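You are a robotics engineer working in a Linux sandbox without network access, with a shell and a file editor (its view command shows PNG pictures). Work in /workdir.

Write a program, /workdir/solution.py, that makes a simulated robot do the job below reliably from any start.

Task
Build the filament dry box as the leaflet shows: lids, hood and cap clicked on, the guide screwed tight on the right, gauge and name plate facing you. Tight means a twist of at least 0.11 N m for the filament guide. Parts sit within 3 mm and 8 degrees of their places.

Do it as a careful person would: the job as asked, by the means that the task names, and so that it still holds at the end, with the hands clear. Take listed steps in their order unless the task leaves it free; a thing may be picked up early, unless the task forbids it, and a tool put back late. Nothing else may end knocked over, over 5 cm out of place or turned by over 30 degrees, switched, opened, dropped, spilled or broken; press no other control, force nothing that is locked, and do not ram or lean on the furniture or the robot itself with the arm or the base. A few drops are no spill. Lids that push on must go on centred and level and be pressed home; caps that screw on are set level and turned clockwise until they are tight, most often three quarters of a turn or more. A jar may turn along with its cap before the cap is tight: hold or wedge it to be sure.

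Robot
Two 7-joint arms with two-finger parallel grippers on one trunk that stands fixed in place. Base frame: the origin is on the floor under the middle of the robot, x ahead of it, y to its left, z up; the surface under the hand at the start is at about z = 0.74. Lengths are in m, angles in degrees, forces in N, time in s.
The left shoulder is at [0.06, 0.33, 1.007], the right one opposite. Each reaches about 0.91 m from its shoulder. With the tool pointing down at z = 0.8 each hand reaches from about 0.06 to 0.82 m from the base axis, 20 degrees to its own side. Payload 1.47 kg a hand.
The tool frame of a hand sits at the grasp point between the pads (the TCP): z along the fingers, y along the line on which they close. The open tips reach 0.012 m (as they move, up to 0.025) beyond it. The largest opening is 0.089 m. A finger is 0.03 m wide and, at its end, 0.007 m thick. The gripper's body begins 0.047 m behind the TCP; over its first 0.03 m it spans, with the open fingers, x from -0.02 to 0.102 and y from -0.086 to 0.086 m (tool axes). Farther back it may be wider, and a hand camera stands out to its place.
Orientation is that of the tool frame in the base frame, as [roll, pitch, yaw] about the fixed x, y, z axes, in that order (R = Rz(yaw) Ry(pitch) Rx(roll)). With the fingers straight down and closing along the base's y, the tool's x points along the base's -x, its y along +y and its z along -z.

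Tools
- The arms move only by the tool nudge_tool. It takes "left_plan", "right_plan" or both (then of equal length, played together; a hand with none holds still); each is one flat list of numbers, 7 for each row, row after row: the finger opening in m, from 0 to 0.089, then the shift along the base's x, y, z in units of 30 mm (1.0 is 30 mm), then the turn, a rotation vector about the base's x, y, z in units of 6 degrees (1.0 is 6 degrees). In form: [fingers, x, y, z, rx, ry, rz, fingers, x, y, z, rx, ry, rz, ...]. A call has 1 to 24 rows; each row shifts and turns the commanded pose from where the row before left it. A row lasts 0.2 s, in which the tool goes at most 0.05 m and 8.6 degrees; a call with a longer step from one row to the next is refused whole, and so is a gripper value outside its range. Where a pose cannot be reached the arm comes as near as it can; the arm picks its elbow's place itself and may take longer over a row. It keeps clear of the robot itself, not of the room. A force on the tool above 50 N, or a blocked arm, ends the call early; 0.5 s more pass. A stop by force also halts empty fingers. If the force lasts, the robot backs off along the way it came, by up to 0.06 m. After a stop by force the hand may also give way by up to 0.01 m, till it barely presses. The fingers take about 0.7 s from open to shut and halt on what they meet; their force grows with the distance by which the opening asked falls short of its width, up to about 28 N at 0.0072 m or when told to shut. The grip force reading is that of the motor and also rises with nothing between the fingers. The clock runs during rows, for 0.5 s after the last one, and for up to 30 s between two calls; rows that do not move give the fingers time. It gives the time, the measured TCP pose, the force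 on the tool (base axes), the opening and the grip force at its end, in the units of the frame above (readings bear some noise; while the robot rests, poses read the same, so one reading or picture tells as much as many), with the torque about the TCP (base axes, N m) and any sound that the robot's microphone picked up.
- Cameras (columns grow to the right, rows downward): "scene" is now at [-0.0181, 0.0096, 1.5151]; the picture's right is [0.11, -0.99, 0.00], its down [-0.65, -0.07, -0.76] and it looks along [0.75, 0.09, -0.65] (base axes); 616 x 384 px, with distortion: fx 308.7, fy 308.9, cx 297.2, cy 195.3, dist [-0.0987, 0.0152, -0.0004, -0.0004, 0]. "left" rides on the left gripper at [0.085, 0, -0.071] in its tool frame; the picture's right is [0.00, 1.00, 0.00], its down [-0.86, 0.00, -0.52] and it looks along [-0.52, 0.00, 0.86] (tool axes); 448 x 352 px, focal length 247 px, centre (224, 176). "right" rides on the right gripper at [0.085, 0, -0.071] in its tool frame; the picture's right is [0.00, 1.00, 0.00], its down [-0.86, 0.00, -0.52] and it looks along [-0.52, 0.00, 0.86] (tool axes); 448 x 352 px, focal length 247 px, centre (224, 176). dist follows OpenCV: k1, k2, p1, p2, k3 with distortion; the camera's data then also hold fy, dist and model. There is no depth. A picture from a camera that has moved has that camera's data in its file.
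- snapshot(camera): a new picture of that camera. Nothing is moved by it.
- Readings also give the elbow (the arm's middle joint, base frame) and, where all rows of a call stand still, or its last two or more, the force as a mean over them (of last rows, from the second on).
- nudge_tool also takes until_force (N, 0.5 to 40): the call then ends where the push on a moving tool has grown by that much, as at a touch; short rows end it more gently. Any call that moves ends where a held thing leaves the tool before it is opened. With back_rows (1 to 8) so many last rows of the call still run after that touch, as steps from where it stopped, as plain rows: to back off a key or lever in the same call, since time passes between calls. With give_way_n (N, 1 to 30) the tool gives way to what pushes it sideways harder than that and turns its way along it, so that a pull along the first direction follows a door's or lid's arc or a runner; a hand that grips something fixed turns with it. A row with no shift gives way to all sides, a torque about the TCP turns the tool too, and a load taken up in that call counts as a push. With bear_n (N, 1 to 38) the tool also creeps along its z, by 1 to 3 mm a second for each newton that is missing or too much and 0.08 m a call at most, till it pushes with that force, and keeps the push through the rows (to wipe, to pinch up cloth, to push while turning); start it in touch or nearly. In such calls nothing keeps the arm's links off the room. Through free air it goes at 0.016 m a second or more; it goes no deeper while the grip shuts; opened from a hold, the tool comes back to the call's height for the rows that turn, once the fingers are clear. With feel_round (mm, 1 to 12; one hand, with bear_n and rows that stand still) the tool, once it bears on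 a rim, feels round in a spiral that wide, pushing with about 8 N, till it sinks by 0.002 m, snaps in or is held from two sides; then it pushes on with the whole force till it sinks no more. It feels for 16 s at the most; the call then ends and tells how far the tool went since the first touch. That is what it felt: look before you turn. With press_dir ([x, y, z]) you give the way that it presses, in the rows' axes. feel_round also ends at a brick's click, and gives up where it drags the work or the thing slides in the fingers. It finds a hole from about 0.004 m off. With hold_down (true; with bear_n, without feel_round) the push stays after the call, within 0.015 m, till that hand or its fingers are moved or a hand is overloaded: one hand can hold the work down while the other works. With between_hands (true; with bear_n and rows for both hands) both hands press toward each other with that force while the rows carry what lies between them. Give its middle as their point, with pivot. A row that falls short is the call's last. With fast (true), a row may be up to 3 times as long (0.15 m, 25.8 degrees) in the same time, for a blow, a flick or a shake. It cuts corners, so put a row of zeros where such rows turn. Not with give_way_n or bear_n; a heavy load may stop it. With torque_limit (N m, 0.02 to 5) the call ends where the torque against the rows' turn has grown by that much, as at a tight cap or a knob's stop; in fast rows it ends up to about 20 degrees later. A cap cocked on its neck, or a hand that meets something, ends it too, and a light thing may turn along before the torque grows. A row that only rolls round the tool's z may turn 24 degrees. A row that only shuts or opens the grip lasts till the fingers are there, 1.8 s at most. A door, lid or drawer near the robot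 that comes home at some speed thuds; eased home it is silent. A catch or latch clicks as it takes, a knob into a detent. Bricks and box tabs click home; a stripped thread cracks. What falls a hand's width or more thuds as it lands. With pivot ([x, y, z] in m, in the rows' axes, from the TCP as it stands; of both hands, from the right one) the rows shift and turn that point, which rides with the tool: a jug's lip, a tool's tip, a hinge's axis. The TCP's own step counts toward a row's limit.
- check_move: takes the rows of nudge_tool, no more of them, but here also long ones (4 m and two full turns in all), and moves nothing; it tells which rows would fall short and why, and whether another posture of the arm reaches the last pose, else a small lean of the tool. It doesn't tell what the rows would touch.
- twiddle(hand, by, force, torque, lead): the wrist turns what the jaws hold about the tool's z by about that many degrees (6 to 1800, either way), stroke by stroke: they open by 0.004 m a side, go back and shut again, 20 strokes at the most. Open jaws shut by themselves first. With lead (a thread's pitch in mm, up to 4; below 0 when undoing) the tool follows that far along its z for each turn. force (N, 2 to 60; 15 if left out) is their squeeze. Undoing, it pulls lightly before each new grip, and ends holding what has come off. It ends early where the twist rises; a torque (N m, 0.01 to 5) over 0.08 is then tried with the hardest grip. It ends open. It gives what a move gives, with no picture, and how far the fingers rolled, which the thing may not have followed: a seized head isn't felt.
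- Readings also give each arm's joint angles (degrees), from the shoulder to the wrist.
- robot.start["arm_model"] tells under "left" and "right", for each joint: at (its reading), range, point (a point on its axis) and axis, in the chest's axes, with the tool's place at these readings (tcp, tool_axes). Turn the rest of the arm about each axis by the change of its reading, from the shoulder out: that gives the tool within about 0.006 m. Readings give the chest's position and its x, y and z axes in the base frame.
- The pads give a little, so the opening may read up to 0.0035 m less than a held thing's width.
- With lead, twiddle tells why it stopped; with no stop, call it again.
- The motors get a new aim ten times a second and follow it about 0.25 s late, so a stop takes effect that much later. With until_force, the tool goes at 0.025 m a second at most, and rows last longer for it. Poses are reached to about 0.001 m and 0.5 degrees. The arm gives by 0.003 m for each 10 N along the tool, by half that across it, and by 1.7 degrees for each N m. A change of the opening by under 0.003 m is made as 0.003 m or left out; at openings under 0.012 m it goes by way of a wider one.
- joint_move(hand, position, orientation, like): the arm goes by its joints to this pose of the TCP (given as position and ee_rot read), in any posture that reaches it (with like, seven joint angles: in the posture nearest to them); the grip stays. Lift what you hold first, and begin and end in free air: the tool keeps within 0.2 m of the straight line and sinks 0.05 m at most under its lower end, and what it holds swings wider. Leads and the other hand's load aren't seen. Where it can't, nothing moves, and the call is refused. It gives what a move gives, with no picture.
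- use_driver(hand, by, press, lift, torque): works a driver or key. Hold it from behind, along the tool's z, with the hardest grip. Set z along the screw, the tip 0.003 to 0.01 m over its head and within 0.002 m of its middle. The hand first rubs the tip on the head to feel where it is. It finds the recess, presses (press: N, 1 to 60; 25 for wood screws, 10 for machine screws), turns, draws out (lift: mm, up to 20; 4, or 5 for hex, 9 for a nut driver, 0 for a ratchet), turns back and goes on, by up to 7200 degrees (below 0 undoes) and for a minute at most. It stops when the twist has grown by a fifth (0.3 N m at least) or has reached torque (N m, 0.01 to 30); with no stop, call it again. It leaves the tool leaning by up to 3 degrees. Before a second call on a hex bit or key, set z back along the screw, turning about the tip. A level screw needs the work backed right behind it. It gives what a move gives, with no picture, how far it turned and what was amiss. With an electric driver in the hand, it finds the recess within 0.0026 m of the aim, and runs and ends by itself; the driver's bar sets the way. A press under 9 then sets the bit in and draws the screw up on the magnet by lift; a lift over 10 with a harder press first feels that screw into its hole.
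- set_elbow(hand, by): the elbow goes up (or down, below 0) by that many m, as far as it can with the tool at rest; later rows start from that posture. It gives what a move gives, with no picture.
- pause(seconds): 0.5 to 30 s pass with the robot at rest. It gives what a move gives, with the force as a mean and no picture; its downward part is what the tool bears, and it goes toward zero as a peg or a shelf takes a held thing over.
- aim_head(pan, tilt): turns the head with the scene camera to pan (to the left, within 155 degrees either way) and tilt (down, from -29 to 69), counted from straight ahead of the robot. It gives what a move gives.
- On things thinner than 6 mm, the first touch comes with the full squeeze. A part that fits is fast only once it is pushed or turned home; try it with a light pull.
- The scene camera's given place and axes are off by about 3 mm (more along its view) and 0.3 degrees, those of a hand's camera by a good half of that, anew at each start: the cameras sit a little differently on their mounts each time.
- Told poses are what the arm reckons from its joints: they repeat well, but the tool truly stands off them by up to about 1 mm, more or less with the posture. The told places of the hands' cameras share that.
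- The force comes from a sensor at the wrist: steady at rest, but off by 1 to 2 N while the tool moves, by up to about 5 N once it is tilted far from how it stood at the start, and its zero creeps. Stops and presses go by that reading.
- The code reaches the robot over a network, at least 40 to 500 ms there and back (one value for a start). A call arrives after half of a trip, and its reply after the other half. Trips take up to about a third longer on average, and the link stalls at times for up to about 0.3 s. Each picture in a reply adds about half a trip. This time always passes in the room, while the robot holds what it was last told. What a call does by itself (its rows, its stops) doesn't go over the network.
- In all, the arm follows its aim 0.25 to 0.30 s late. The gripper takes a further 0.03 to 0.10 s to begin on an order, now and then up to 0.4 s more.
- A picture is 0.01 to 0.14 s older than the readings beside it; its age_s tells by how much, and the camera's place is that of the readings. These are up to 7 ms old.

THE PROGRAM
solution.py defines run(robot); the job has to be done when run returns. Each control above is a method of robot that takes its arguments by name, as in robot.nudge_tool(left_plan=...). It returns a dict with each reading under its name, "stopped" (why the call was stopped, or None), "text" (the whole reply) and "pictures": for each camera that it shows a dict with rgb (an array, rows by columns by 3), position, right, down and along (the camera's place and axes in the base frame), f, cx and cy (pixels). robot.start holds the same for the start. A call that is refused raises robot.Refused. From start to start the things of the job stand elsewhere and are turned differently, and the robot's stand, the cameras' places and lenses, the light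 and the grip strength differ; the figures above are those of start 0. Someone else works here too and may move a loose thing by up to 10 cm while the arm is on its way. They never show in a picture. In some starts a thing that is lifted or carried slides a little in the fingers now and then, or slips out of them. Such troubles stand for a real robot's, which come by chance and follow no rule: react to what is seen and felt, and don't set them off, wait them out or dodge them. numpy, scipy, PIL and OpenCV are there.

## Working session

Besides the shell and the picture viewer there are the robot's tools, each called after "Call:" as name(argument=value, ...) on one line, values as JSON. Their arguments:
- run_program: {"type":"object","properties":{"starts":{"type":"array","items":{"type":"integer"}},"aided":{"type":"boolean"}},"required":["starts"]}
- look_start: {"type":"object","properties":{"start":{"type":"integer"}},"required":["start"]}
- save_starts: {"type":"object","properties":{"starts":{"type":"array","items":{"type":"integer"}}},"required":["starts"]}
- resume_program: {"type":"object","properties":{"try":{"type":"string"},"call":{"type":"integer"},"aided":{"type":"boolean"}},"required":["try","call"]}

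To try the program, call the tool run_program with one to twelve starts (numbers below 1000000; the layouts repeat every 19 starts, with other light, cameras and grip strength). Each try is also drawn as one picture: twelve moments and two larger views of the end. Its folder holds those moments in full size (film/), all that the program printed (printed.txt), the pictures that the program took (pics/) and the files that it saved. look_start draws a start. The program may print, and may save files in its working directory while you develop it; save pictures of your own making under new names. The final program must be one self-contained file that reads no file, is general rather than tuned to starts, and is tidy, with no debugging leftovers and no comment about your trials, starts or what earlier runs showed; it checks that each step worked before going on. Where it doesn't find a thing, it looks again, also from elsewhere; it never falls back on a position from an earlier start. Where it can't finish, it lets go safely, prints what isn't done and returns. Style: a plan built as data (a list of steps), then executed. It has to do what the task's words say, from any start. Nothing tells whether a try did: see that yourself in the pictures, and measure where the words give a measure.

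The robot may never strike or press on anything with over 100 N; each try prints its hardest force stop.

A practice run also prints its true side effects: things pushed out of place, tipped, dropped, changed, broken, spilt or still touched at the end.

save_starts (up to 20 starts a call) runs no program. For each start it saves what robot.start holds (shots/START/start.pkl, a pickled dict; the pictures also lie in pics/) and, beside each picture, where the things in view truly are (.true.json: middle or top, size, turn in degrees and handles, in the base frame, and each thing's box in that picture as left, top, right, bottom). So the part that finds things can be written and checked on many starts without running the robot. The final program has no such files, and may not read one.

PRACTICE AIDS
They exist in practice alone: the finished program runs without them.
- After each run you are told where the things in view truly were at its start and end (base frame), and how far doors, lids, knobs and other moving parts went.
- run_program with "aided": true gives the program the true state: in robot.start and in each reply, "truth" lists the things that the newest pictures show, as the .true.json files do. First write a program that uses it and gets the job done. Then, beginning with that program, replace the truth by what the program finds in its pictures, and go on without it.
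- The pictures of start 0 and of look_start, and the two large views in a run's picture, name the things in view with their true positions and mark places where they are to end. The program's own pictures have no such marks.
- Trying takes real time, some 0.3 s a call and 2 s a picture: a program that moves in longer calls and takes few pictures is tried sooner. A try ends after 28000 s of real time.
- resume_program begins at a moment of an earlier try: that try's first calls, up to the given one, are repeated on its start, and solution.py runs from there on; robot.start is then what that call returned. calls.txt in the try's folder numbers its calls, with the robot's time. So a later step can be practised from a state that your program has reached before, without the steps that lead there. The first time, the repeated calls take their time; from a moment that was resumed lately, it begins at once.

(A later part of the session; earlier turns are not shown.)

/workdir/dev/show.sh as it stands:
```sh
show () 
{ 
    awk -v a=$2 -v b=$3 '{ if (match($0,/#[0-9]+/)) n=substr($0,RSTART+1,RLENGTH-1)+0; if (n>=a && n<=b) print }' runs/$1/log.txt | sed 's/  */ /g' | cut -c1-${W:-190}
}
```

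Call:
run_program(starts=[122,129,117,133,134,137,138,139,140,144,145,146], aided=true)

```text
start 122: the program ran to its end; ended at 1337 s after 658 calls; force stops 0; side effects: none; picture: runs/041_start122/film.png
truly, at the start (base frame, m): spool roller middle [0.487, 0.139, 0.763], turned -83.0 degrees; spool roller middle [0.495, 0.07, 0.763], turned -83.0 degrees; silica gel pot middle [0.609, 0.344, 0.76], turned 105.0 degrees; silica gel pot middle [0.501, 0.409, 0.76], turned -175.0 degrees; humidity gauge middle [0.443, -0.008, 0.756], turned 153.0 degrees; name plate middle [0.471, -0.06, 0.752], turned 138.0 degrees; sample spool middle [0.685, 0.348, 0.806], turned -89.0 degrees; gel pot lid middle [0.5, 0.278, 0.745], turned -33.0 degrees; gel pot lid middle [0.556, 0.363, 0.745], turned -169.0 degrees; gel pot lid middle [0.6, 0.484, 0.745], turned 34.0 degrees; clear hood middle [0.71, -0.179, 0.789], turned 180.0 degrees; filament guide middle [0.493, -0.119, 0.755], turned -67.0 degrees; dust cap middle [0.519, -0.206, 0.748], turned -107.0 degrees; roller holder middle [0.491, 0.105, 0.751], turned -83.0 degrees; dry box foot middle [0.65, 0.1, 0.756], turned -90.0 degrees
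truly, at the end (base frame, m): spool roller middle [0.66, 0.133, 0.767], turned -90.0 degrees; spool roller middle [0.659, 0.064, 0.767], turned -90.0 degrees; silica gel pot middle [0.68, 0.022, 0.77], turned 140.0 degrees; silica gel pot middle [0.638, 0.176, 0.77], turned 105.0 degrees; humidity gauge middle [0.633, 0.024, 0.766], turned -91.0 degrees; name plate middle [0.593, 0.099, 0.762], turned -91.0 degrees; sample spool middle [0.659, 0.099, 0.827], turned -90.0 degrees; gel pot lid middle [0.681, 0.176, 0.79], turned -49.0 degrees; gel pot lid middle [0.68, 0.022, 0.79], turned 162.0 degrees; gel pot lid middle [0.638, 0.176, 0.79], turned -27.0 degrees; clear hood middle [0.659, 0.099, 0.836], turned -90.0 degrees; filament guide middle [0.659, 0.027, 0.917], turned -52.0 degrees; dust cap middle [0.659, 0.027, 0.932], turned -92.0 degrees
LEFT 0

start 129: the program ran to its end; ended at 1606 s after 831 calls; force stops 0; side effects: none; picture: runs/041_start129/film.png
truly, at the start (base frame, m): spool roller middle [0.525, -0.145, 0.763], turned -93.0 degrees; spool roller middle [0.521, -0.215, 0.763], turned -93.0 degrees; silica gel pot middle [0.814, 0.253, 0.76], turned -34.0 degrees; silica gel pot middle [0.585, 0.131, 0.76], turned -74.0 degrees; silica gel pot middle [0.687, 0.281, 0.76], turned -176.0 degrees; humidity gauge middle [0.593, -0.229, 0.756], turned -104.0 degrees; name plate middle [0.55, -0.284, 0.752], turned -117.0 degrees; sample spool middle [0.826, 0.093, 0.806], turned -61.0 degrees; gel pot lid middle [0.558, 0.073, 0.745], turned -20.0 degrees; gel pot lid middle [0.674, 0.102, 0.745], turned -45.0 degrees; gel pot lid middle [0.551, 0.189, 0.745], turned -89.0 degrees; clear hood middle [0.76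, -0.362, 0.789], turned -68.0 degrees; filament guide middle [0.551, -0.342, 0.755], turned -26.0 degrees; dust cap middle [0.713, -0.572, 0.748], turned 15.0 degrees; roller holder middle [0.523, -0.179, 0.751], turned -93.0 degrees
truly, at the end (base frame, m): spool roller middle [0.709, -0.067, 0.767], turned -91.0 degrees; spool roller middle [0.709, -0.136, 0.767], turned -91.0 degrees; silica gel pot middle [0.862, -0.227, 0.755], turned -28.0 degrees; silica gel pot middle [0.688, -0.024, 0.77], turned 152.0 degrees; humidity gauge middle [0.682, -0.175, 0.766], turned -91.0 degrees; name plate middle [0.643, -0.1, 0.762], turned -91.0 degrees; sample spool middle [0.71, -0.101, 0.827], turned -91.0 degrees; gel pot lid middle [0.872, -0.21, 0.756], turned -28.0 degrees; gel pot lid middle [0.732, -0.024, 0.79], turned -46.0 degrees; gel pot lid middle [0.688, -0.024, 0.79], turned -105.0 degrees; clear hood middle [0.709, -0.101, 0.836], turned -90.0 degrees; filament guide middle [0.708, -0.173, 0.917], turned -14.0 degrees; dust cap middle [0.708, -0.173, 0.932], turned -12.0 degrees
LEFT 0

start 117: the program ran to its end; ended at 1233 s after 729 calls; force stops 0; side effects: none; picture: runs/041_start117/film.png
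truly, at the start (base frame, m): spool roller middle [0.619, 0.083, 0.763], turned -96.0 degrees; spool roller middle [0.612, 0.013, 0.763], turned -96.0 degrees; silica gel pot middle [0.693, 0.389, 0.76], turned 37.0 degrees; silica gel pot middle [0.571, 0.263, 0.76], turned 90.0 degrees; silica gel pot middle [0.914, 0.306, 0.76], turned -177.0 degrees; humidity gauge middle [0.726, -0.101, 0.756], turned -1.0 degrees; name plate middle [0.549, -0.077, 0.752], turned -45.0 degrees; sample spool middle [0.741, 0.252, 0.806], turned -111.0 degrees; gel pot lid middle [0.6, 0.196, 0.745], turned 40.0 degrees; gel pot lid middle [0.655, 0.287, 0.745], turned 107.0 degrees; gel pot lid middle [0.601, 0.353, 0.745], turned -141.0 degrees; clear hood middle [0.762, -0.288, 0.789], turned -21.0 degrees; filament guide middle [0.603, -0.152, 0.755], turned -41.0 degrees; dust cap middle [0.559, -0.221, 0.748], turned 19.0 degrees; roller holder middle [0.615, 0.049, 0.751], turned -96.0 degrees
truly, at the end (base frame, m): spool roller middle [0.757, 0.015, 0.767], turned -91.0 degrees; silica gel pot middle [0.737, 0.126, 0.77], turned 34.0 degrees; silica gel pot middle [0.779, -0.029, 0.77], turned 60.0 degrees; humidity gauge middle [0.731, -0.026, 0.766], turned -91.0 degrees; name plate middle [0.692, 0.049, 0.762], turned -91.0 degrees; sample spool middle [0.758, 0.049, 0.827], turned 89.0 degrees; gel pot lid middle [0.78, 0.126, 0.79], turned 41.0 degrees; gel pot lid middle [0.779, -0.029, 0.79], turned 46.0 degrees; gel pot lid middle [0.737, 0.126, 0.79], turned -157.0 degrees; clear hood middle [0.758, 0.049, 0.836], turned -91.0 degrees; filament guide middle [0.757, -0.023, 0.917], turned -27.0 degrees; dust cap middle [0.757, -0.023, 0.932], turned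 29.0 degrees
LEFT 0

start 133: the program ran to its end; ended at 1178 s after 665 calls; force stops 0; side effects: none; picture: runs/041_start133/film.png
truly, at the start (base frame, m): spool roller middle [0.478, 0.131, 0.763], turned -95.0 degrees; spool roller middle [0.473, 0.061, 0.763], turned -95.0 degrees; silica gel pot middle [0.621, 0.263, 0.76], turned 141.0 degrees; silica gel pot middle [0.621, 0.355, 0.76], turned 167.0 degrees; silica gel pot middle [0.776, -0.013, 0.76], turned 50.0 degrees; humidity gauge middle [0.479, -0.017, 0.756], turned 158.0 degrees; name plate middle [0.471, -0.158, 0.752], turned 4.0 degrees; sample spool middle [0.73, 0.197, 0.806], turned -74.0 degrees; gel pot lid middle [0.514, 0.253, 0.745], turned -49.0 degrees; gel pot lid middle [0.514, 0.312, 0.745], turned -88.0 degrees; gel pot lid middle [0.484, 0.386, 0.745], turned -168.0 degrees; clear hood middle [0.72, -0.271, 0.789], turned 43.0 degrees; filament guide middle [0.47, -0.269, 0.755], turned -162.0 degrees; dust cap middle [0.521, -0.264, 0.748], turned -90.0 degrees; roller holder middle [0.476, 0.097, 0.751], turned -95.0 degrees; dry box foot middle [0.65, 0.0, 0.756], turned -90.0 degrees
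truly, at the end (base frame, m): spool roller middle [0.658, -0.036, 0.767], turned -91.0 degrees; spool roller middle [0.66, 0.033, 0.767], turned -91.0 degrees; silica gel pot middle [0.679, -0.079, 0.77], turned 111.0 degrees; silica gel pot middle [0.638, 0.075, 0.77], turned 137.0 degrees; humidity gauge middle [0.631, -0.077, 0.766], turned -91.0 degrees; name plate middle [0.593, 0.0, 0.762], turned -91.0 degrees; sample spool middle [0.659, -0.002, 0.827], turned -91.0 degrees; gel pot lid middle [0.682, 0.075, 0.79], turned -80.0 degrees; gel pot lid middle [0.679, -0.079, 0.79], turned -134.0 degrees; gel pot lid middle [0.638, 0.075, 0.79], turned 147.0 degrees; clear hood middle [0.659, -0.002, 0.836], turned -91.0 degrees; filament guide middle [0.658, -0.074, 0.917], turned -133.0 degrees; dust cap middle [0.658, -0.074, 0.932], turned -75.0 degrees
LEFT 0

start 134: the program ran to its end; ended at 1060 s after 641 calls; force stops 0; side effects: none; picture: runs/041_start134/film.png
truly, at the start (base frame, m): spool roller middle [0.669, -0.003, 0.763], turned -87.0 degrees; spool roller middle [0.673, -0.073, 0.763], turned -87.0 degrees; silica gel pot middle [0.609, 0.086, 0.76], turned -112.0 degrees; silica gel pot middle [0.617, 0.255, 0.76], turned -105.0 degrees; silica gel pot middle [0.773, 0.286, 0.76], turned -153.0 degrees; humidity gauge middle [0.634, -0.16, 0.756], turned 59.0 degrees; name plate middle [0.746, -0.262, 0.752], turned 160.0 degrees; sample spool middle [0.768, 0.134, 0.806], turned -110.0 degrees; gel pot lid middle [0.596, 0.031, 0.745], turned 177.0 degrees; gel pot lid middle [0.69, 0.097, 0.745], turned -176.0 degrees; gel pot lid middle [0.62, 0.144, 0.745], turned 84.0 degrees; clear hood middle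 [0.857, -0.373, 0.826], turned -97.0 degrees; filament guide middle [0.666, -0.244, 0.755], turned 90.0 degrees; dust cap middle [0.647, -0.289, 0.748], turned -105.0 degrees
truly, at the end (base frame, m): spool roller middle [0.808, -0.138, 0.767], turned -91.0 degrees; spool roller middle [0.809, -0.069, 0.767], turned -91.0 degrees; silica gel pot middle [0.832, -0.026, 0.77], turned -129.0 degrees; silica gel pot middle [0.788, -0.026, 0.77], turned -136.0 degrees; silica gel pot middle [0.829, -0.18, 0.77], turned 177.0 degrees; humidity gauge middle [0.782, -0.178, 0.766], turned -91.0 degrees; name plate middle [0.743, -0.102, 0.762], turned -90.0 degrees; sample spool middle [0.808, -0.103, 0.827], turned -91.0 degrees; gel pot lid middle [0.829, -0.18, 0.79], turned 162.0 degrees; gel pot lid middle [0.832, -0.026, 0.79], turned 168.0 degrees; gel pot lid middle [0.788, -0.026, 0.79], turned 68.0 degrees; clear hood middle [0.809, -0.103, 0.836], turned -91.0 degrees; filament guide middle [0.807, -0.175, 0.917], turned 89.0 degrees; dust cap middle [0.807, -0.175, 0.932], turned -76.0 degrees
LEFT 0

start 137: the program ran to its end; ended at 1221 s after 642 calls; force stops 0; side effects: none; picture: runs/041_start137/film.png
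truly, at the start (base frame, m): spool roller middle [0.578, 0.064, 0.763], turned -85.0 degrees; spool roller middle [0.584, -0.006, 0.763], turned -85.0 degrees; silica gel pot middle [0.538, 0.418, 0.76], turned -99.0 degrees; silica gel pot middle [0.619, 0.221, 0.76], turned 151.0 degrees; silica gel pot middle [0.67, 0.41, 0.76], turned -34.0 degrees; humidity gauge middle [0.556, -0.156, 0.756], turned 151.0 degrees; name plate middle [0.623, -0.271, 0.752], turned -41.0 degrees; sample spool middle [0.851, 0.268, 0.806], turned -109.0 degrees; gel pot lid middle [0.76, 0.199, 0.745], turned -100.0 degrees; gel pot lid middle [0.671, 0.279, 0.745], turned 127.0 degrees; gel pot lid middle [0.739, 0.288, 0.745], turned 52.0 degrees; clear hood middle [0.781, -0.295, 0.789], turned -110.0 degrees; filament guide middle [0.587, -0.34, 0.755], turned 93.0 degrees; dust cap middle [0.6, -0.206, 0.748], turned -142.0 degrees; roller holder middle [0.581, 0.029, 0.751], turned -85.0 degrees
truly, at the end (base frame, m): spool roller middle [0.759, 0.084, 0.767], turned -90.0 degrees; spool roller middle [0.759, 0.015, 0.767], turned -90.0 degrees; silica gel pot middle [0.738, 0.126, 0.77], turned -131.0 degrees; silica gel pot middle [0.781, -0.028, 0.77], turned -94.0 degrees; humidity gauge middle [0.734, -0.025, 0.766], turned -90.0 degrees; name plate middle [0.694, 0.05, 0.762], turned -91.0 degrees; sample spool middle [0.758, 0.049, 0.827], turned -90.0 degrees; gel pot lid middle [0.782, 0.126, 0.79], turned -100.0 degrees; gel pot lid middle [0.738, 0.126, 0.79], turned 112.0 degrees; gel pot lid middle [0.781, -0.028, 0.79], turned 23.0 degrees; clear hood middle [0.76, 0.049, 0.836], turned -90.0 degrees; filament guide middle [0.759, -0.023, 0.917],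 turned 135.0 degrees; dust cap middle [0.759, -0.023, 0.932], turned -128.0 degrees
LEFT 0

start 138: the program ran to its end; ended at 1333 s after 746 calls; force stops 0; side effects: none; picture: runs/041_start138/film.png
truly, at the start (base frame, m): spool roller middle [0.521, 0.168, 0.763], turned -108.0 degrees; spool roller middle [0.499, 0.101, 0.763], turned -108.0 degrees; silica gel pot middle [0.444, -0.058, 0.76], turned 143.0 degrees; silica gel pot middle [0.528, 0.411, 0.76], turned -72.0 degrees; silica gel pot middle [0.429, 0.324, 0.76], turned -158.0 degrees; humidity gauge middle [0.519, -0.044, 0.756], turned -174.0 degrees; name plate middle [0.581, -0.044, 0.752], turned 29.0 degrees; sample spool middle [0.798, 0.209, 0.806], turned -123.0 degrees; gel pot lid middle [0.58, 0.287, 0.745], turned -78.0 degrees; gel pot lid middle [0.493, 0.312, 0.745], turned 70.0 degrees; gel pot lid middle [0.496, 0.491, 0.745], turned -166.0 degrees; clear hood middle [0.638, -0.167, 0.789], turned -175.0 degrees; filament guide middle [0.47, -0.227, 0.755], turned -47.0 degrees; dust cap middle [0.707, -0.303, 0.748], turned -19.0 degrees; roller holder middle [0.51, 0.135, 0.751], turned -108.0 degrees; dry box foot middle [0.65, 0.1, 0.756], turned -90.0 degrees
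truly, at the end (base frame, m): spool roller middle [0.66, 0.134, 0.767], turned -90.0 degrees; spool roller middle [0.659, 0.065, 0.767], turned -90.0 degrees; silica gel pot middle [0.681, 0.022, 0.77], turned 158.0 degrees; silica gel pot middle [0.638, 0.176, 0.77], turned -174.0 degrees; humidity gauge middle [0.634, 0.024, 0.766], turned -90.0 degrees; name plate middle [0.594, 0.1, 0.762], turned -90.0 degrees; sample spool middle [0.659, 0.1, 0.828], turned -90.0 degrees; gel pot lid middle [0.682, 0.176, 0.79], turned -93.0 degrees; gel pot lid middle [0.681, 0.022, 0.79], turned 40.0 degrees; gel pot lid middle [0.638, 0.176, 0.79], turned 165.0 degrees; clear hood middle [0.659, 0.1, 0.836], turned -90.0 degrees; filament guide middle [0.659, 0.028, 0.917], turned -20.0 degrees; dust cap middle [0.659, 0.028, 0.932], turned 12.0 degrees
LEFT 0

start 139: the program ran to its end; ended at 1172 s after 662 calls; force stops 0; side effects: none; picture: runs/041_start139/film.png
truly, at the start (base frame, m): spool roller middle [0.489, 0.006, 0.763], turned -96.0 degrees; spool roller middle [0.481, -0.063, 0.763], turned -96.0 degrees; silica gel pot middle [0.552, 0.265, 0.76], turned -161.0 degrees; silica gel pot middle [0.831, 0.059, 0.76], turned 22.0 degrees; silica gel pot middle [0.574, 0.11, 0.76], turned -20.0 degrees; humidity gauge middle [0.464, -0.172, 0.756], turned -168.0 degrees; name plate middle [0.51, -0.135, 0.752], turned 171.0 degrees; sample spool middle [0.662, 0.2, 0.806], turned -87.0 degrees; gel pot lid middle [0.517, 0.091, 0.745], turned 104.0 degrees; gel pot lid middle [0.579, 0.198, 0.745], turned -173.0 degrees; gel pot lid middle [0.486, 0.296, 0.745], turned -152.0 degrees; clear hood middle [0.729, -0.308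, 0.789], turned 159.0 degrees; filament guide middle [0.537, -0.191, 0.755], turned 107.0 degrees; dust cap middle [0.535, -0.274, 0.748], turned 13.0 degrees; roller holder middle [0.485, -0.028, 0.751], turned -96.0 degrees; dry box foot middle [0.65, -0.05, 0.756], turned -90.0 degrees
truly, at the end (base frame, m): spool roller middle [0.659, -0.016, 0.767], turned -90.0 degrees; spool roller middle [0.66, -0.085, 0.767], turned -90.0 degrees; silica gel pot middle [0.638, 0.027, 0.77], turned 153.0 degrees; silica gel pot middle [0.682, -0.127, 0.77], turned 5.0 degrees; humidity gauge middle [0.633, -0.125, 0.766], turned -90.0 degrees; name plate middle [0.594, -0.05, 0.762], turned -90.0 degrees; sample spool middle [0.659, -0.051, 0.827], turned -90.0 degrees; gel pot lid middle [0.682, 0.026, 0.79], turned 90.0 degrees; gel pot lid middle [0.682, -0.127, 0.79], turned 142.0 degrees; gel pot lid middle [0.638, 0.027, 0.79], turned 177.0 degrees; clear hood middle [0.66, -0.051, 0.836], turned -90.0 degrees; filament guide middle [0.66, -0.123, 0.917], turned 123.0 degrees; dust cap middle [0.66, -0.123, 0.932], turned 28.0 degrees
LEFT 0

start 140: the program ran to its end; ended at 1199 s after 697 calls; force stops 0; side effects: none; picture: runs/041_start140/film.png
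truly, at the start (base frame, m): spool roller middle [0.484, 0.143, 0.763], turned -91.0 degrees; spool roller middle [0.482, 0.073, 0.763], turned -91.0 degrees; silica gel pot middle [0.776, 0.271, 0.76], turned -129.0 degrees; silica gel pot middle [0.509, 0.223, 0.76], turned 172.0 degrees; silica gel pot middle [0.441, 0.284, 0.76], turned -94.0 degrees; humidity gauge middle [0.554, 0.06, 0.756], turned -104.0 degrees; name plate middle [0.572, -0.11, 0.752], turned 125.0 degrees; sample spool middle [0.695, 0.346, 0.806], turned -109.0 degrees; gel pot lid middle [0.613, 0.31, 0.745], turned -98.0 degrees; gel pot lid middle [0.601, 0.377, 0.745], turned -140.0 degrees; gel pot lid middle [0.593, 0.492, 0.745], turned -4.0 degrees; clear hood middle [0.706, -0.146, 0.789], turned -94.0 degrees; filament guide middle [0.571, -0.046, 0.755], turned 104.0 degrees; dust cap middle [0.518, -0.127, 0.748], turned -39.0 degrees; roller holder middle [0.483, 0.109, 0.751], turned -91.0 degrees; dry box foot middle [0.65, 0.1, 0.756], turned -90.0 degrees
truly, at the end (base frame, m): spool roller middle [0.66, 0.065, 0.767], turned -90.0 degrees; silica gel pot middle [0.681, 0.023, 0.77], turned 126.0 degrees; silica gel pot middle [0.638, 0.176, 0.77], turned -110.0 degrees; humidity gauge middle [0.634, 0.024, 0.766], turned -90.0 degrees; name plate middle [0.594, 0.099, 0.762], turned -90.0 degrees; sample spool middle [0.66, 0.099, 0.827], turned -90.0 degrees; gel pot lid middle [0.682, 0.177, 0.79], turned -95.0 degrees; gel pot lid middle [0.681, 0.023, 0.79], turned 159.0 degrees; gel pot lid middle [0.638, 0.176, 0.79], turned -34.0 degrees; clear hood middle [0.66, 0.099, 0.836], turned -90.0 degrees; filament guide middle [0.659, 0.027, 0.917], turned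 105.0 degrees; dust cap middle [0.659, 0.027, 0.932], turned -23.0 degrees
LEFT 0

start 144: the program ran to its end; ended at 1357 s after 722 calls; force stops 0; side effects: none; picture: runs/041_start144/film.png
truly, at the start (base frame, m): spool roller middle [0.547, 0.027, 0.763], turned -100.0 degrees; spool roller middle [0.535, -0.042, 0.763], turned -100.0 degrees; silica gel pot middle [0.586, 0.25, 0.76], turned 18.0 degrees; silica gel pot middle [0.552, 0.193, 0.76], turned -69.0 degrees; silica gel pot middle [0.665, 0.259, 0.76], turned -65.0 degrees; humidity gauge middle [0.57, -0.182, 0.756], turned 30.0 degrees; name plate middle [0.528, -0.232, 0.752], turned 162.0 degrees; sample spool middle [0.77, 0.253, 0.806], turned -98.0 degrees; gel pot lid middle [0.636, 0.158, 0.745], turned -88.0 degrees; gel pot lid middle [0.505, 0.128, 0.745], turned -55.0 degrees; gel pot lid middle [0.532, 0.333, 0.745], turned 48.0 degrees; clear hood middle [0.765, -0.328, 0.789], turned 56.0 degrees; filament guide middle [0.551, -0.284, 0.755], turned 41.0 degrees; dust cap middle [0.504, -0.428, 0.748], turned 111.0 degrees; roller holder middle [0.541, -0.007, 0.751], turned -100.0 degrees; dry box foot middle [0.7, 0.0, 0.756], turned -90.0 degrees
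truly, at the end (base frame, m): spool roller middle [0.71, 0.032, 0.767], turned -91.0 degrees; silica gel pot middle [0.688, 0.075, 0.77], turned 17.0 degrees; silica gel pot middle [0.729, -0.08, 0.77], turned -101.0 degrees; humidity gauge middle [0.682, -0.077, 0.766], turned -91.0 degrees; name plate middle [0.643, -0.001, 0.762], turned -91.0 degrees; sample spool middle [0.709, -0.002, 0.828], turned -91.0 degrees; gel pot lid middle [0.732, 0.075, 0.79], turned -89.0 degrees; gel pot lid middle [0.729, -0.08, 0.79], turned -86.0 degrees; gel pot lid middle [0.688, 0.075, 0.79], turned 32.0 degrees; clear hood middle [0.709, -0.002, 0.836], turned -91.0 degrees; filament guide middle [0.708, -0.074, 0.917], turned 55.0 degrees; dust cap middle [0.708, -0.074, 0.932], turned 67.0 degrees
LEFT 0

start 145: the program ran to its end; ended at 1991 s after 944 calls; force stops 0; side effects: none; picture: runs/041_start145/film.png
truly, at the start (base frame, m): spool roller middle [0.53, -0.013, 0.763], turned -92.0 degrees; spool roller middle [0.527, -0.083, 0.763], turned -92.0 degrees; silica gel pot middle [0.808, 0.049, 0.76], turned -114.0 degrees; silica gel pot middle [0.796, 0.207, 0.76], turned 97.0 degrees; silica gel pot middle [0.599, 0.247, 0.76], turned 123.0 degrees; humidity gauge middle [0.513, -0.197, 0.756], turned 137.0 degrees; name plate middle [0.546, -0.149, 0.752], turned 166.0 degrees; sample spool middle [0.673, 0.138, 0.806], turned -128.0 degrees; gel pot lid middle [0.548, 0.112, 0.745], turned 148.0 degrees; gel pot lid middle [0.542, 0.223, 0.745], turned -86.0 degrees; gel pot lid middle [0.501, 0.301, 0.745], turned 160.0 degrees; clear hood middle [0.731, -0.271, 0.789], turned -2.0 degrees; filament guide middle [0.585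, -0.381, 0.755], turned -44.0 degrees; dust cap middle [0.606, -0.441, 0.748], turned 34.0 degrees; roller holder middle [0.528, -0.047, 0.751], turned -92.0 degrees; spool holder middle [0.673, 0.138, 0.753], turned -128.0 degrees
truly, at the end (base frame, m): spool roller middle [0.709, -0.016, 0.767], turned -90.0 degrees; spool roller middle [0.71, -0.085, 0.767], turned -90.0 degrees; silica gel pot middle [0.732, 0.026, 0.77], turned -116.0 degrees; silica gel pot middle [0.731, -0.128, 0.77], turned 96.0 degrees; silica gel pot middle [0.689, 0.026, 0.77], turned 104.0 degrees; humidity gauge middle [0.683, -0.126, 0.766], turned -90.0 degrees; name plate middle [0.644, -0.051, 0.762], turned -90.0 degrees; sample spool middle [0.709, -0.051, 0.827], turned -90.0 degrees; gel pot lid middle [0.732, 0.026, 0.79], turned 132.0 degrees; gel pot lid middle [0.731, -0.128, 0.79], turned -161.0 degrees; gel pot lid middle [0.689, 0.026, 0.79], turned 124.0 degrees; clear hood middle [0.71, -0.051, 0.836], turned -90.0 degrees; filament guide middle [0.709, -0.123, 0.917], turned -30.0 degrees; dust cap middle [0.709, -0.123, 0.932], turned 64.0 degrees
LEFT 0

start 146: the program ran to its end; ended at 1161 s after 637 calls; force stops 0; side effects: none; picture: runs/041_start146/film.png
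truly, at the start (base frame, m): spool roller middle [0.557, 0.082, 0.763], turned -104.0 degrees; spool roller middle [0.539, 0.015, 0.763], turned -104.0 degrees; silica gel pot middle [0.626, 0.201, 0.76], turned 71.0 degrees; silica gel pot middle [0.505, 0.374, 0.76], turned 88.0 degrees; silica gel pot middle [0.715, 0.422, 0.76], turned -69.0 degrees; humidity gauge middle [0.626, -0.156, 0.756], turned -80.0 degrees; name plate middle [0.568, -0.123, 0.752], turned -171.0 degrees; sample spool middle [0.676, 0.311, 0.806], turned -97.0 degrees; gel pot lid middle [0.513, 0.195, 0.745], turned 102.0 degrees; gel pot lid middle [0.564, 0.177, 0.745], turned 1.0 degrees; gel pot lid middle [0.594, 0.397, 0.745], turned 100.0 degrees; clear hood middle [0.767, -0.233, 0.789], turned 0.0 degrees; filament guide middle [0.552, -0.187, 0.755], turned 117.0 degrees; dust cap middle [0.674, -0.372, 0.748], turned -69.0 degrees; roller holder middle [0.548, 0.049, 0.751], turned -104.0 degrees; spool holder middle [0.676, 0.311, 0.753], turned -97.0 degrees
truly, at the end (base frame, m): spool roller middle [0.709, 0.084, 0.767], turned -90.0 degrees; spool roller middle [0.709, 0.015, 0.767], turned -90.0 degrees; silica gel pot middle [0.688, 0.127, 0.77], turned 73.0 degrees; silica gel pot middle [0.731, -0.028, 0.77], turned -70.0 degrees; humidity gauge middle [0.683, -0.025, 0.766], turned -91.0 degrees; name plate middle [0.643, 0.05, 0.762], turned -90.0 degrees; sample spool middle [0.709, 0.05, 0.827], turned -90.0 degrees; gel pot lid middle [0.731, -0.028, 0.79], turned 87.0 degrees; gel pot lid middle [0.732, 0.126, 0.79], turned 1.0 degrees; gel pot lid middle [0.688, 0.127, 0.79], turned 70.0 degrees; clear hood middle [0.709, 0.05, 0.836], turned -90.0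 degrees; filament guide middle [0.709, -0.022, 0.917], turned 132.0 degrees; dust cap middle [0.709, -0.022, 0.932], turned -40.0 degrees
LEFT 0
```

```bash
cd /workdir; N=14 python3 dev/summ.py 041 | grep -v "found lid" | cut -c1-170
```

```text
041_start117 L3 calls 729 t 1233 snaps 5
     #136 [place lid] the lid is not where it was
     #165 examine lid
041_start122 L8 calls 658 t 1337 snaps 5
     #85 plan pot NONE cpu 17 [751.6 389.8 759.8]
     #108 plan pot NONE cpu 10 [751.6 389.8 759.8]
     ERR #329 locate foot moved [ 3.9 -1.4 0. ] [ 0. -0. -0.2] s0.42/0.44 L0.52 err [ 3.8 -1. -0.3] tilt 0/0 yaw -0.2 
041_start129 L15 calls 831 t 1606 snaps 5
     #245 held gauge moved [ 0.1 0.2 -3.6] [0.1 0.9 0. ] s0.69/0.69 L0.58 err [-0.3 -0.4 0.4] tilt 0/1 yaw -0.5 SL
     #337 [place hood] stopped in row 15 (right hand): the held thing left the tool; the comm
     #337 [place hood] the right arm was stopped in row 15 (right hand): the held thing left the tool
     ERR #363 found hood m0 [ 617.8 -300.9 788.4] err [ 1.8 7.1 -12.6] tilt 82/90 yaw -0.5
     ERR #367 locate hood moved [12. -3. 0.] [ 0. 0. -0.1] s0.26/0.99 L0.38 err [ 13.7 4.2 -12.6] tilt 82/90 yaw -0.6 
     #367 [place hood] the hood is not where it was
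     #401 [place hood] the hood is not where it was
     #489 examine guide
     #742 [place cap] stopped in row 14 (right hand): the held thing left the tool; the comm
     #742 [place cap] the right arm was stopped in row 14 (right hand): the held thing left the tool
     #771 examine cap
041_start133 L0 calls 665 t 1178 snaps 5
     #335 held hood moved [ 1.2 -0.5 -5.9] [-0.7 -0.4 0.1] s0.80/0.63 L0.61 err [-0.4 -0.7 -0.5] tilt 1/1 yaw 0.1 
041_start134 L1 calls 641 t 1060 snaps 5
041_start137 L4 calls 642 t 1221 snaps 5
     #244 held gauge moved [ 0.6 -0.1 4.5] [ 0.1 -9.3 0.1] s0.50/0.62 L0.58 err [-1.5 0.9 3.1] tilt 0/9 yaw 0.3 SL
     ERR #244 held gauge moved [ 0.6 -0.1 4.5] [ 0.1 -9.3 0.1] s0.50/0.62 L0.58 err [-1.5 0.9 3.1] tilt 0/9 yaw 0.3 SLID
     #246 held gauge moved [-2.4 0.2 -5.6] [ 0. 8. -0.1] s0.66/0.70 L0.36 err [-0.9 0.4 -1.9] tilt 9/8 yaw 0.2 SLI
     #248 held gauge moved [-1.2 -0.1 0.4] [-0. 2.1 -0.1] s0.54/0.69 L0.55 err [-0.8 0.9 -1.9] tilt 1/2 yaw 0.1 SL
041_start138 L5 calls 746 t 1333 snaps 5
     [place gauge] #262 down left 2.6
     #329 [place hood] stopped in row 8 (right hand): the held thing left the tool; the comma
     #329 [place hood] the right arm was stopped in row 8 (right hand): the held thing left the tool
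     #390 held hood moved [-0.3 -0.4 -4.2] [-0.3 0.2 0.2] s0.79/0.92 L0.57 err [ 0.2 0.2 -0.6] tilt 0/0 yaw 0.0 SL
     #428 [place guide] stopped in row 9 (left hand): the held thing left the tool; the comman
     #428 [place guide] the left arm was stopped in row 9 (left hand): the held thing left the tool
     #459 examine guide
041_start139 L6 calls 662 t 1172 snaps 5
041_start140 L7 calls 697 t 1199 snaps 5
     #129 [place lid] the lid is not where it was
     #158 examine lid
     #395 held hood moved [ 0.8 -0. -8.1] [-0. -0.3 -0.1] s0.73/0.91 L0.57 err [ 0.3 -0.4 -0.9] tilt 0/1 yaw -0.3 
041_start144 L11 calls 722 t 1357 snaps 5
     #283 [place name] stopped in row 12 (right hand): the held thing left the tool; the comm
     #283 [place name] the right arm was stopped in row 12 (right hand): the held thing left the tool
     #313 examine name plate
041_start145 L12 calls 944 t 1991 snaps 5
     #287 [place name] stopped in row 24 (right hand): the held thing left the tool; the comm
     #287 [place name] the right arm was stopped in row 24 (right hand): the held thing left the tool
     #316 examine name plate
     #336 plan name plate NONE cpu 17 [605.4 -58.7 744. ]
     #336 plan name plate NONE cpu 16 [605.4 -58.7 744. ]
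     #336 plan name plate NONE cpu 15 [605.4 -58.7 744. ]
     #336 plan name plate NONE cpu 17 [605.4 -58.7 744. ]
     #336 [place name] no way to bring the name plate to its place
     ERR #366 found roller rack m0 [ 893.6 -138.1 751.5] err [365.6 -89.1 0.5] tilt 0/0 yaw 1.9
     #370 plan name plate NONE cpu 12 [605.4 -59.1 744. ]
     #370 plan name plate NONE cpu 11 [605.4 -59.1 744. ]
     #370 plan name plate NONE cpu 11 [605.4 -59.1 744. ]
     #370 plan name plate NONE cpu 12 [605.4 -59.1 744. ]
     #370 [place name] no way to bring the name plate to its place
041_start146 L13 calls 637 t 1161 snaps 5
```

```bash
cd /workdir; . dev/show.sh; W=165 show 041_start129 310 490 | grep -v -E "^ #[0-9]+ (pause|joint)|found (guide|cap|name|gauge)" | awk '/nudge/ { if ($0 ~ /HEARD|!!/ || ($1>="#318" && $1<="#339")) print; next } {print}' | sed 's/ q \[.*//' | head -60
```

```text
 #312 locate hood moved [-0.2 0.3 0. ] [ 0. 0. -0.1] s0.81/0.69 L0.49 err [ 1.7 -1. -0.6] tilt 90/90 yaw -0.8 
 #318 held hood moved [-0.4 0.6 -0.6] [-0. 0.2 0. ] s0.72/0.62 L0.61 err [ 0.3 0.1 -0.7] tilt 1/0 yaw 0.1 
 #319 nudge r t586 p [ 599.5 -346.3 935.6] F [-0.5, 0.1, -2.9] M [0.01, -0.05, 0.07] g 0.0602 28.4
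 #321 nudge r t590 p [ 599.5 -346.5 917.8] F [-0.9, -0.2, -2.7] M [-0.02, -0.12, 0.09] g 0.0602 28.2 STOP
 #322 down left -0.1
 #323 nudge r t593 p [ 599.5 -346.4 917.8] F [-0.7, 0.1, -0.1] M [-0.02, -0.07, 0.08] g 0.0717 0.0
 #324 nudge r t595 p [ 599.3 -300. 963.7] F [-0.6, -0.4, -0.3] M [0.01, -0.07, 0.08] g 0.0717 0.0
 #324 plan hood r6 lean 15/15 open 0.084/0.072
 #325 nudge r t596 p [ 599.4 -299.6 1022.5] F [-0.5, -0.5, -0.2] M [0.04, -0.06, 0.06] g 0.0717 0.0
 #327 nudge r t602 p [ 645.9 -114.6 946.4] F [0.0, 1.6, -0.7] M [-0.21, -0.06, -0.09] g 0.0883 0.1
 #328 locate foot moved [-1.1 0.7 0. ] [-0. 0. -0.1] s0.60/0.58 L0.48 err [-0.3 0.7 -0.3] tilt 0/0 yaw -0.1 
 #329 nudge r t606 p [ 599.8 -371.3 978.4] F [1.1, 0.3, 0.5] M [-0.06, 0.14, 0.05] g 0.0835 0.1
 #330 locate hood moved [-0.9 0.5 0. ] [ 0. -0. -0.1] s0.77/0.95 L0.65 err [-0.3 -0.1 -0. ] tilt 0/0 yaw -0.1 
 #330 plan hood r6 lean 15/15 open 0.084/0.072
 #331 nudge r t609 p [ 598.7 -370.3 978.6] F [1.3, 0.0, 0.3] M [0.0, 0.18, 0.07] g 0.0835 0.1
 #332 nudge r t612 p [ 598. -354.7 919.9] F [0.8, 0.2, 0.5] M [-0.04, 0.1, 0.05] g 0.0835 0.2
 #333 locate hood moved [-0.1 -0.2 0. ] [-0. -0. 0.1] s0.71/0.94 L0.66 err [-0.5 -0.3 -0. ] tilt 0/0 yaw 0.0 
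 #334 nudge r t614 p [ 599.4 -352.7 916.2] F [1.4, 0.4, 0.3] M [-0.07, 0.2, 0.07] g 0.0835 0.1
 #335 nudge r t616 p [ 598.4 -353.9 916.3] F [1.6, 0.2, 0.5] M [-0.04, 0.23, 0.08] g 0.0835 0.1
 #336 nudge r t617 p [ 598.3 -354. 916.4] F [1.2, 0.3, 0.8] M [0.05, 0.16, 0.1] g 0.0602 27.5
 #337 nudge r t621 p [ 663.2 -203. 1076.7] F [0.5, 0.8, 0.1] M [-0.11, 0.06, -0.01] g 0.0477 0.0 !!stopped in row 15 (right hand): the held thing left the tool; the 
the right arm was stopped in row 15 (right hand): the held thing left the tool; the commanded pose is now the measured one; looking again
 #339 nudge l t627 p [ 582.2 560.8 1039.9] F [-0.4, 1.2, -0.9] M [-0.15, -0.12, -0.16] g 0.089 0.2
 #363 found roller rack m0 [ 521.7 -178.4 751.5] err [-0.3 1.6 0.5] tilt 0/0 yaw 0.6
 #363 found hood m0 [ 617.8 -300.9 788.4] err [ 1.8 7.1 -12.6] tilt 82/90 yaw -0.5
 #363 stock cpu 24 foot err [-1. 2. -0.3] tilt 0/0 yaw 0.1 unsure ['hood']
== place hood 364 688.4 cpu 70
 #364 plan hood r4 lean 75/15 open 0.084/0.072
 #367 locate hood moved [12. -3. 0.] [ 0. 0. -0.1] s0.26/0.99 L0.38 err [ 13.7 4.2 -12.6] tilt 82/90 yaw -0.6 
the hood is not where it was; looking again
 #397 found roller rack m0 [ 520.7 -178.6 751.5] err [-1.3 1.4 0.5] tilt 0/0 yaw 0.4
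 #397 found hood m0 [ 611.9 -301.7 797.3] err [-4.1 6.3 -3.7] tilt 82/82 yaw 3.0
 #397 stock cpu 19 foot err [-1.3 2.1 -0.3] tilt 0/0 yaw -0.1 unsure ['hood', 'guide']
== place hood 398 765.4 cpu 92
 #398 plan hood r29 lean 82/0 open 0.040/0.028
 #401 locate hood moved [ 5.4 -8.5 0. ] [-0. -0. -3.3] s0.20/0.64 L0.29 err [-2.5 0.7 -3.7] tilt 82/82 yaw -0.2 
the hood is not where it was; looking again
 #431 found roller rack m0 [ 520.6 -178.8 751.5] err [-1.4 1.2 0.5] tilt 0/0 yaw 0.1
 #431 found hood m0 [ 615.9 -306.5 801.1] err [-0.1 1.5 0.1] tilt 82/82 yaw -0.5
 #431 stock cpu 25 foot err [ 0.5 1.5 -0.3] tilt 0/0 yaw 0.2 unsure ['hood', 'guide']
== place hood 432 848.9 cpu 121
 #432 plan hood r29 lean 82/0 open 0.040/0.028
 #435 locate hood moved [ 0.4 -1.5 0. ] [0. 0. 0.1] s0.82/0.65 L0.57 err [ 0.5 -0.1 0.1] tilt 82/82 yaw -0.3 
 #435 plan hood r29 lean 82/0 open 0.040/0.028
 #438 locate hood moved [0. 0.1 0. ] [0. 0. 0.] s0.74/0.66 L0.64 err [0.6 0. 0.1] tilt 82/82 yaw -0.3 
 #443 held hood moved [-0.5 0.6 0.3] [ 0.2 0.2 -0.2] s0.82/0.54 L0.62 err [ 0.2 0.1 -0.4] tilt 1/0 yaw -0.2 
 #447 down left -0.5
 #449 plan hood r6 lean 15/15 open 0.084/0.072
 #451 locate foot moved [-0.6 -0.8 0. ] [-0. 0. -0.2] s0.62/0.58 L0.50 err [-0.2 0.8 -0.3] tilt 0/0 yaw -0.0 
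 #453 locate hood moved [-1.1 -0. 0. ] [-0. 0. 0.1] s0.75/0.96 L0.65 err [-1.6 0.1 -0. ] tilt 0/0 yaw -0.1 
 #453 plan hood r6 lean 15/15 open 0.084/0.072
 #456 locate hood moved [ 0.6 -0.3 0. ] [-0. 0. 0.1] s0.74/0.94 L0.65 err [-1. -0.3 -0. ] tilt 0/0 yaw 0.0 
 #461 held hood moved [-0.7 2.1 -0.8] [0.6 0.4 0.1] s0.73/0.91 L0.54 err [ 0.3 -0.1 -0.7] tilt 1/1 yaw 0.0 
 #468 down left -0.2
 #471 locate hood moved [-0.1 -0.1 0. ] [-0. 0. -0.1] s0.69/0.95 L0.50 err [-0.3 0.7 0.2] tilt 0/0 yaw -0.1 
 #471 result hood [-0.1 -0.1 11.2] (0, 0, 10)
== click hood 472 933.2 cpu 132
 #474 locate hood moved [0.6 0.1 0. ] [-0. 0. -0.1] s0.71/0.93 L0.47 err [0.3 0.8 0.2] tilt 0/0 yaw -0.2 
 #486 nudge r t955 p [716. -99.5 950. ] F [1.2, 1.1, 21.4] M [-0.17, 0.01, -0.06] g 0.0 22.3 HEARD snap
== place guide 489 959.9 cpu 132
```

View /workdir/runs/041_start129/film.png

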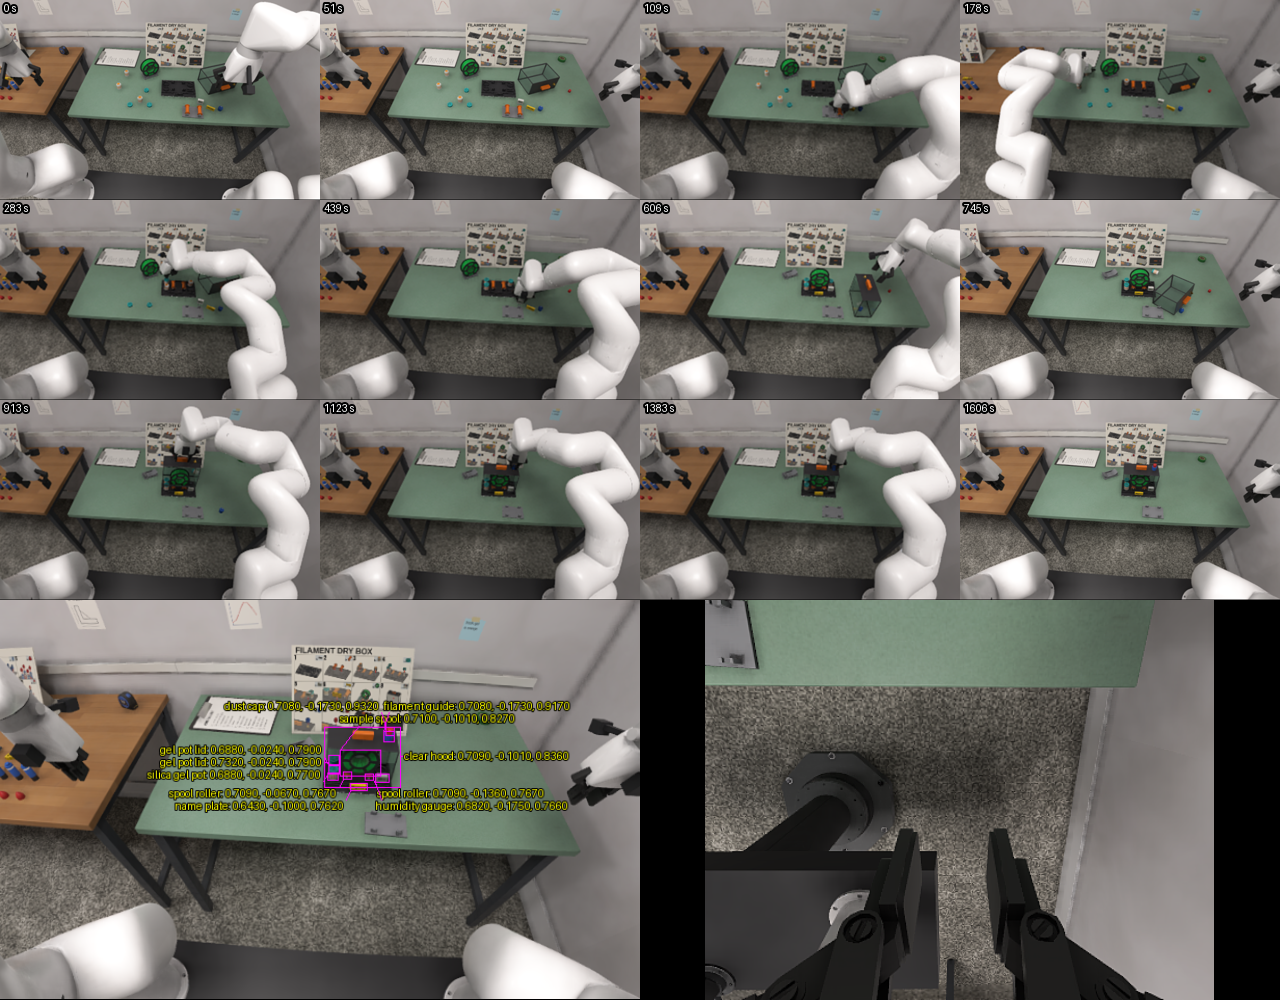

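```bash
cd /workdir; sed -n 1,58p src/d_parts.py; sed -n 171,244p src/f_plan.py; grep -n "NAMES" dev/world.py dev/lib.py | cut -c1-300; grep -n "def make_things" -A4 dev/*.py | cut -c1-220
```

```text
# ---------------------------------------------------------------- the parts

Grasp = collections.namedtuple("Grasp", "T width cost")


def pinches(at, width, reach, leans, depth=3.0, cost=0.0, sides=(0, 180)):
    """Grasps that close along the y of the frame `at` on its origin, coming from its z.

    The lowest corner of the pads ends `reach` mm past that origin, at each lean of the tool.
    """
    grasps = []
    for side, lean in itertools.product(sides, leans):
        sin, cos = abs(np.sin(np.radians(lean))), max(np.cos(np.radians(lean)), 1e-3)
        deep = np.clip((reach - 15 * sin) / cos, depth, reach)
        aside = np.sign(lean) * np.clip((reach - deep * cos) / max(sin, 1e-3) - 15, -11, 0)
        pad = shift(aside / 1000, 0, finger_tip(width / 1000) - deep / 1000)
        grasps.append(Grasp(at @ tool_axes(side, lean) @ inverse(pad), width / 1000, cost + abs(lean - 15) / 60))
    return grasps


def all_round(at, width, across, height):
    """Grasps from all round a part that close along the y of the frame `at` in its middle.

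    Some come straight at a face. The others slant into a corner so that the pads clear the table
    with the part on either of the two faces there, and so serve to turn it over.
    """
    grasps = []
    for quarter, deep in enumerate((height, across) * 2):
        grasps += pinches(at @ turn(Y, 90 * quarter), width, min(deep / 2 - 2, 6), (-20, 0, 20), cost=0.6)
    for flip, spin, lean, side in itertools.product((0, 180), (0, 180), (30, 60), (0, 180)):
        sin, cos = np.sin(np.radians(lean)), np.cos(np.radians(lean))
        pinched = height - 2 - 30 * sin + (across / 2 - 2) * sin / cos
        pad = mm(across / 2 - 2 - 15 * cos, 0, 2 + 15 * sin - height / 2) @ tool_axes(0, lean) @ turn(Z, side)
        if pinched > 2.5:
            T = at @ turn(Y, flip) @ turn(Z, spin) @ pad @ shift(z=-finger_tip(width / 1000))
            grasps.append(Grasp(T, width / 1000, 0.6 + 4 / pinched))
    return grasps


def presses(height, leans=(12, 20, 30, 40, 50, 60)):
    """Poses in which the lower edge of the shut finger tips lies just over the middle of a top."""
    edge = shift(-0.015, 0, finger_tip(0))
    return [Grasp(mm(z=height + 4) @ tool_axes(0, lean) @ inverse(edge), 0.0, lean / 60) for lean in leans]


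def mm(x=0.0, y=0.0, z=0.0):
    return shift(x / 1000, y / 1000, z / 1000)


class Kind:
    """A sort of part: its shape, the turns that leave it the same, and the ways to grip it.

    It is laid out in one of the `usual` ways, and can lie on the table in its `rests`; `yaws` are the headings
    that a search tells apart. The `spare` grasps serve where it lies otherwise, the `hauls` to slide it along.
    It stands `proud` of its seat by so many millimetres until it is clicked or screwed home.
    """

    def transfer(self, kind, start, goal, picks, places, bodies, tries=12):
        """The cheapest pair of holds that takes a part from `start` to `goal` in one grasp."""
        known = {}

        def access(hold, T, margins):
            if id(hold) not in known:
                known[id(hold)] = self.access(hold, (kind.shape, T), bodies, margins)
            return known[id(hold)]

        for a, b in pairs(picks, places):
            place = access(b, goal, PLACE_MARGINS)
            pick = place and access(a, start, PICK_MARGINS)
            if pick:
                grip = inverse(a.grasp.T)
                if self.carry(a.hand, a.q, a.tool, b.tool, kind, grip, a.grasp.width, bodies) is not None:
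                    return Transfer(pick, place, goal)
                tries -= 1
                if tries == 0:
                    break
        return None

    def route(self, kind, start, goal, bodies, spots=(), spare=()):
        """The first transfer on the way to the goal, which may lead by some of the free `spots`."""
        picks, places = self.holds(kind, [start, goal], [*kind.grasps, *spare])
        direct = self.transfer(kind, start, goal, picks, places, bodies)
        if direct or not spots:
            return direct
        picks = self.usable(picks, (kind.shape, start), bodies, PICK_MARGINS, 12 + 2 * len(spare))
        places = self.usable(places, (kind.shape, goal), bodies, PLACE_MARGINS, 12 + 2 * len(spare))
        if not picks or not places:
            return None
        grasps = list({id(grasp): grasp for grasp in [hold.grasp for hold in picks + places] + list(spare)}.values())
        stops, chains = list(zip(spots, self.holds(kind, spots, grasps))), [(0.0, [(goal, places)])]
        for _ in range(4 if spare else 1):
            chains = lengthened(chains, stops, start)
            options = [(cost + pair_cost(pair), chain) for cost, chain in chains for pair in pairs(picks, chain[0][1])[:1]]
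            for _, chain in sorted(options, key=lambda option: option[0])[:40]:
                legs = (self.transfer(kind, A, B, a, b, bodies, 3) for (A, a), (B, b) in zip([(start, picks)] + chain, chain))
                first = next(legs)
                if first and all(legs):
                    return first
        return None

    def usable(self, holds, body, bodies, margins, most=12):
        """The best hold of each grasp and hand that can be come at."""
        found = {}
        for hold in holds:
            key = hold.hand, id(hold.grasp)
            if key not in found and len(found) < most and self.access(hold, body, bodies, margins):
                found[key] = hold
        return list(found.values())

    def haul(self, kind, start, goal, bodies, spots, fits):
        """A slide over the table to a place from which there is a route to the goal."""
        centre = apply(start, kind.shape.middle)
        moves = [(shift(x, y) @ about(centre, Z, a) @ start, 4 * np.hypot(x, y) + abs(a) / 150)
                 for x in np.arange(-0.18, 0.01, 0.03) for y in np.arange(-0.12, 0.13, 0.04) for a in range(-90, 91, 18)]
        moves = [(T, effort) for T, effort in moves if fits(T)]
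        poses = [T for T, _ in moves]
        picks = self.usable(self.holds(kind, [start], kind.hauls)[0], (kind.shape, start), bodies, PICK_MARGINS[:2])
        options = [(pair_cost(pair) + later[0].cost * 2 + effort, T, pair)
                   for (T, effort), holds, later in zip(moves, self.holds(kind, poses, kind.hauls),
                                                       self.holds(kind, poses, kind.grasps))
                   for pair in pairs(picks, holds)[:1] if later] if picks and moves else []
        for _, T, (a, b) in sorted(options, key=lambda option: option[0])[:150]:
            path = [between(start, T, share) for share in np.linspace(0, 1, 10)]
            tools = [P @ a.grasp.T for P in path]
            place = self.access(b, (kind.shape, T), bodies, PICK_MARGINS[:2])
            if (place and not any(crowded(apply(P, kind.points), 0.004, bodies) for P in path[1:])
                    and not any(hand_hits(tool, a.grasp.width, bodies) for tool in tools)
                    and self.track(a.hand, a.q, tools, bodies) is not None and self.route(kind, T, goal, bodies, spots)):
                return Transfer(self.access(a, (kind.shape, start), bodies, PICK_MARGINS), place, T)
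        return None

dev/world.py:1:NAMES={'dry box foot':'foot','spool roller':'roller','silica gel pot':'pot','gel pot lid':'lid','humidity gauge':'gauge','name plate':'name plate','sample spool':'spool','clear hood':'hood','filament guide':'guide','dust cap':'cap','roller holder':'roller rack'}
dev/world.py:3:    K={k.name:k for k in (FOOT,ROLLER,POT,LID,GAUGE,PLATE,SPOOL,HOOD,GUIDE,CAP,RACK)}.get(NAMES.get(t['name']))
dev/lib.py:63:    c=[(np.linalg.norm(t['centre']-apply(T,kind.shape.middle)),i,t) for i,t in enumerate(truth) if NAMES.get(t['name'])==kind.name]
dev/aid.py:102:def make_things(L):
dev/aid.py-103-    out=[]
dev/aid.py-104-    for n,T,*r in L:
dev/aid.py-105-        T=frame(T[:3,3],Rotation.from_matrix(T[:3,:3]).as_matrix()); t=Thing(KINDS_BY[n],T,True); out.append(t)
dev/aid.py-106-        if len(r)==1: t.__dict__.update(r[0])
```

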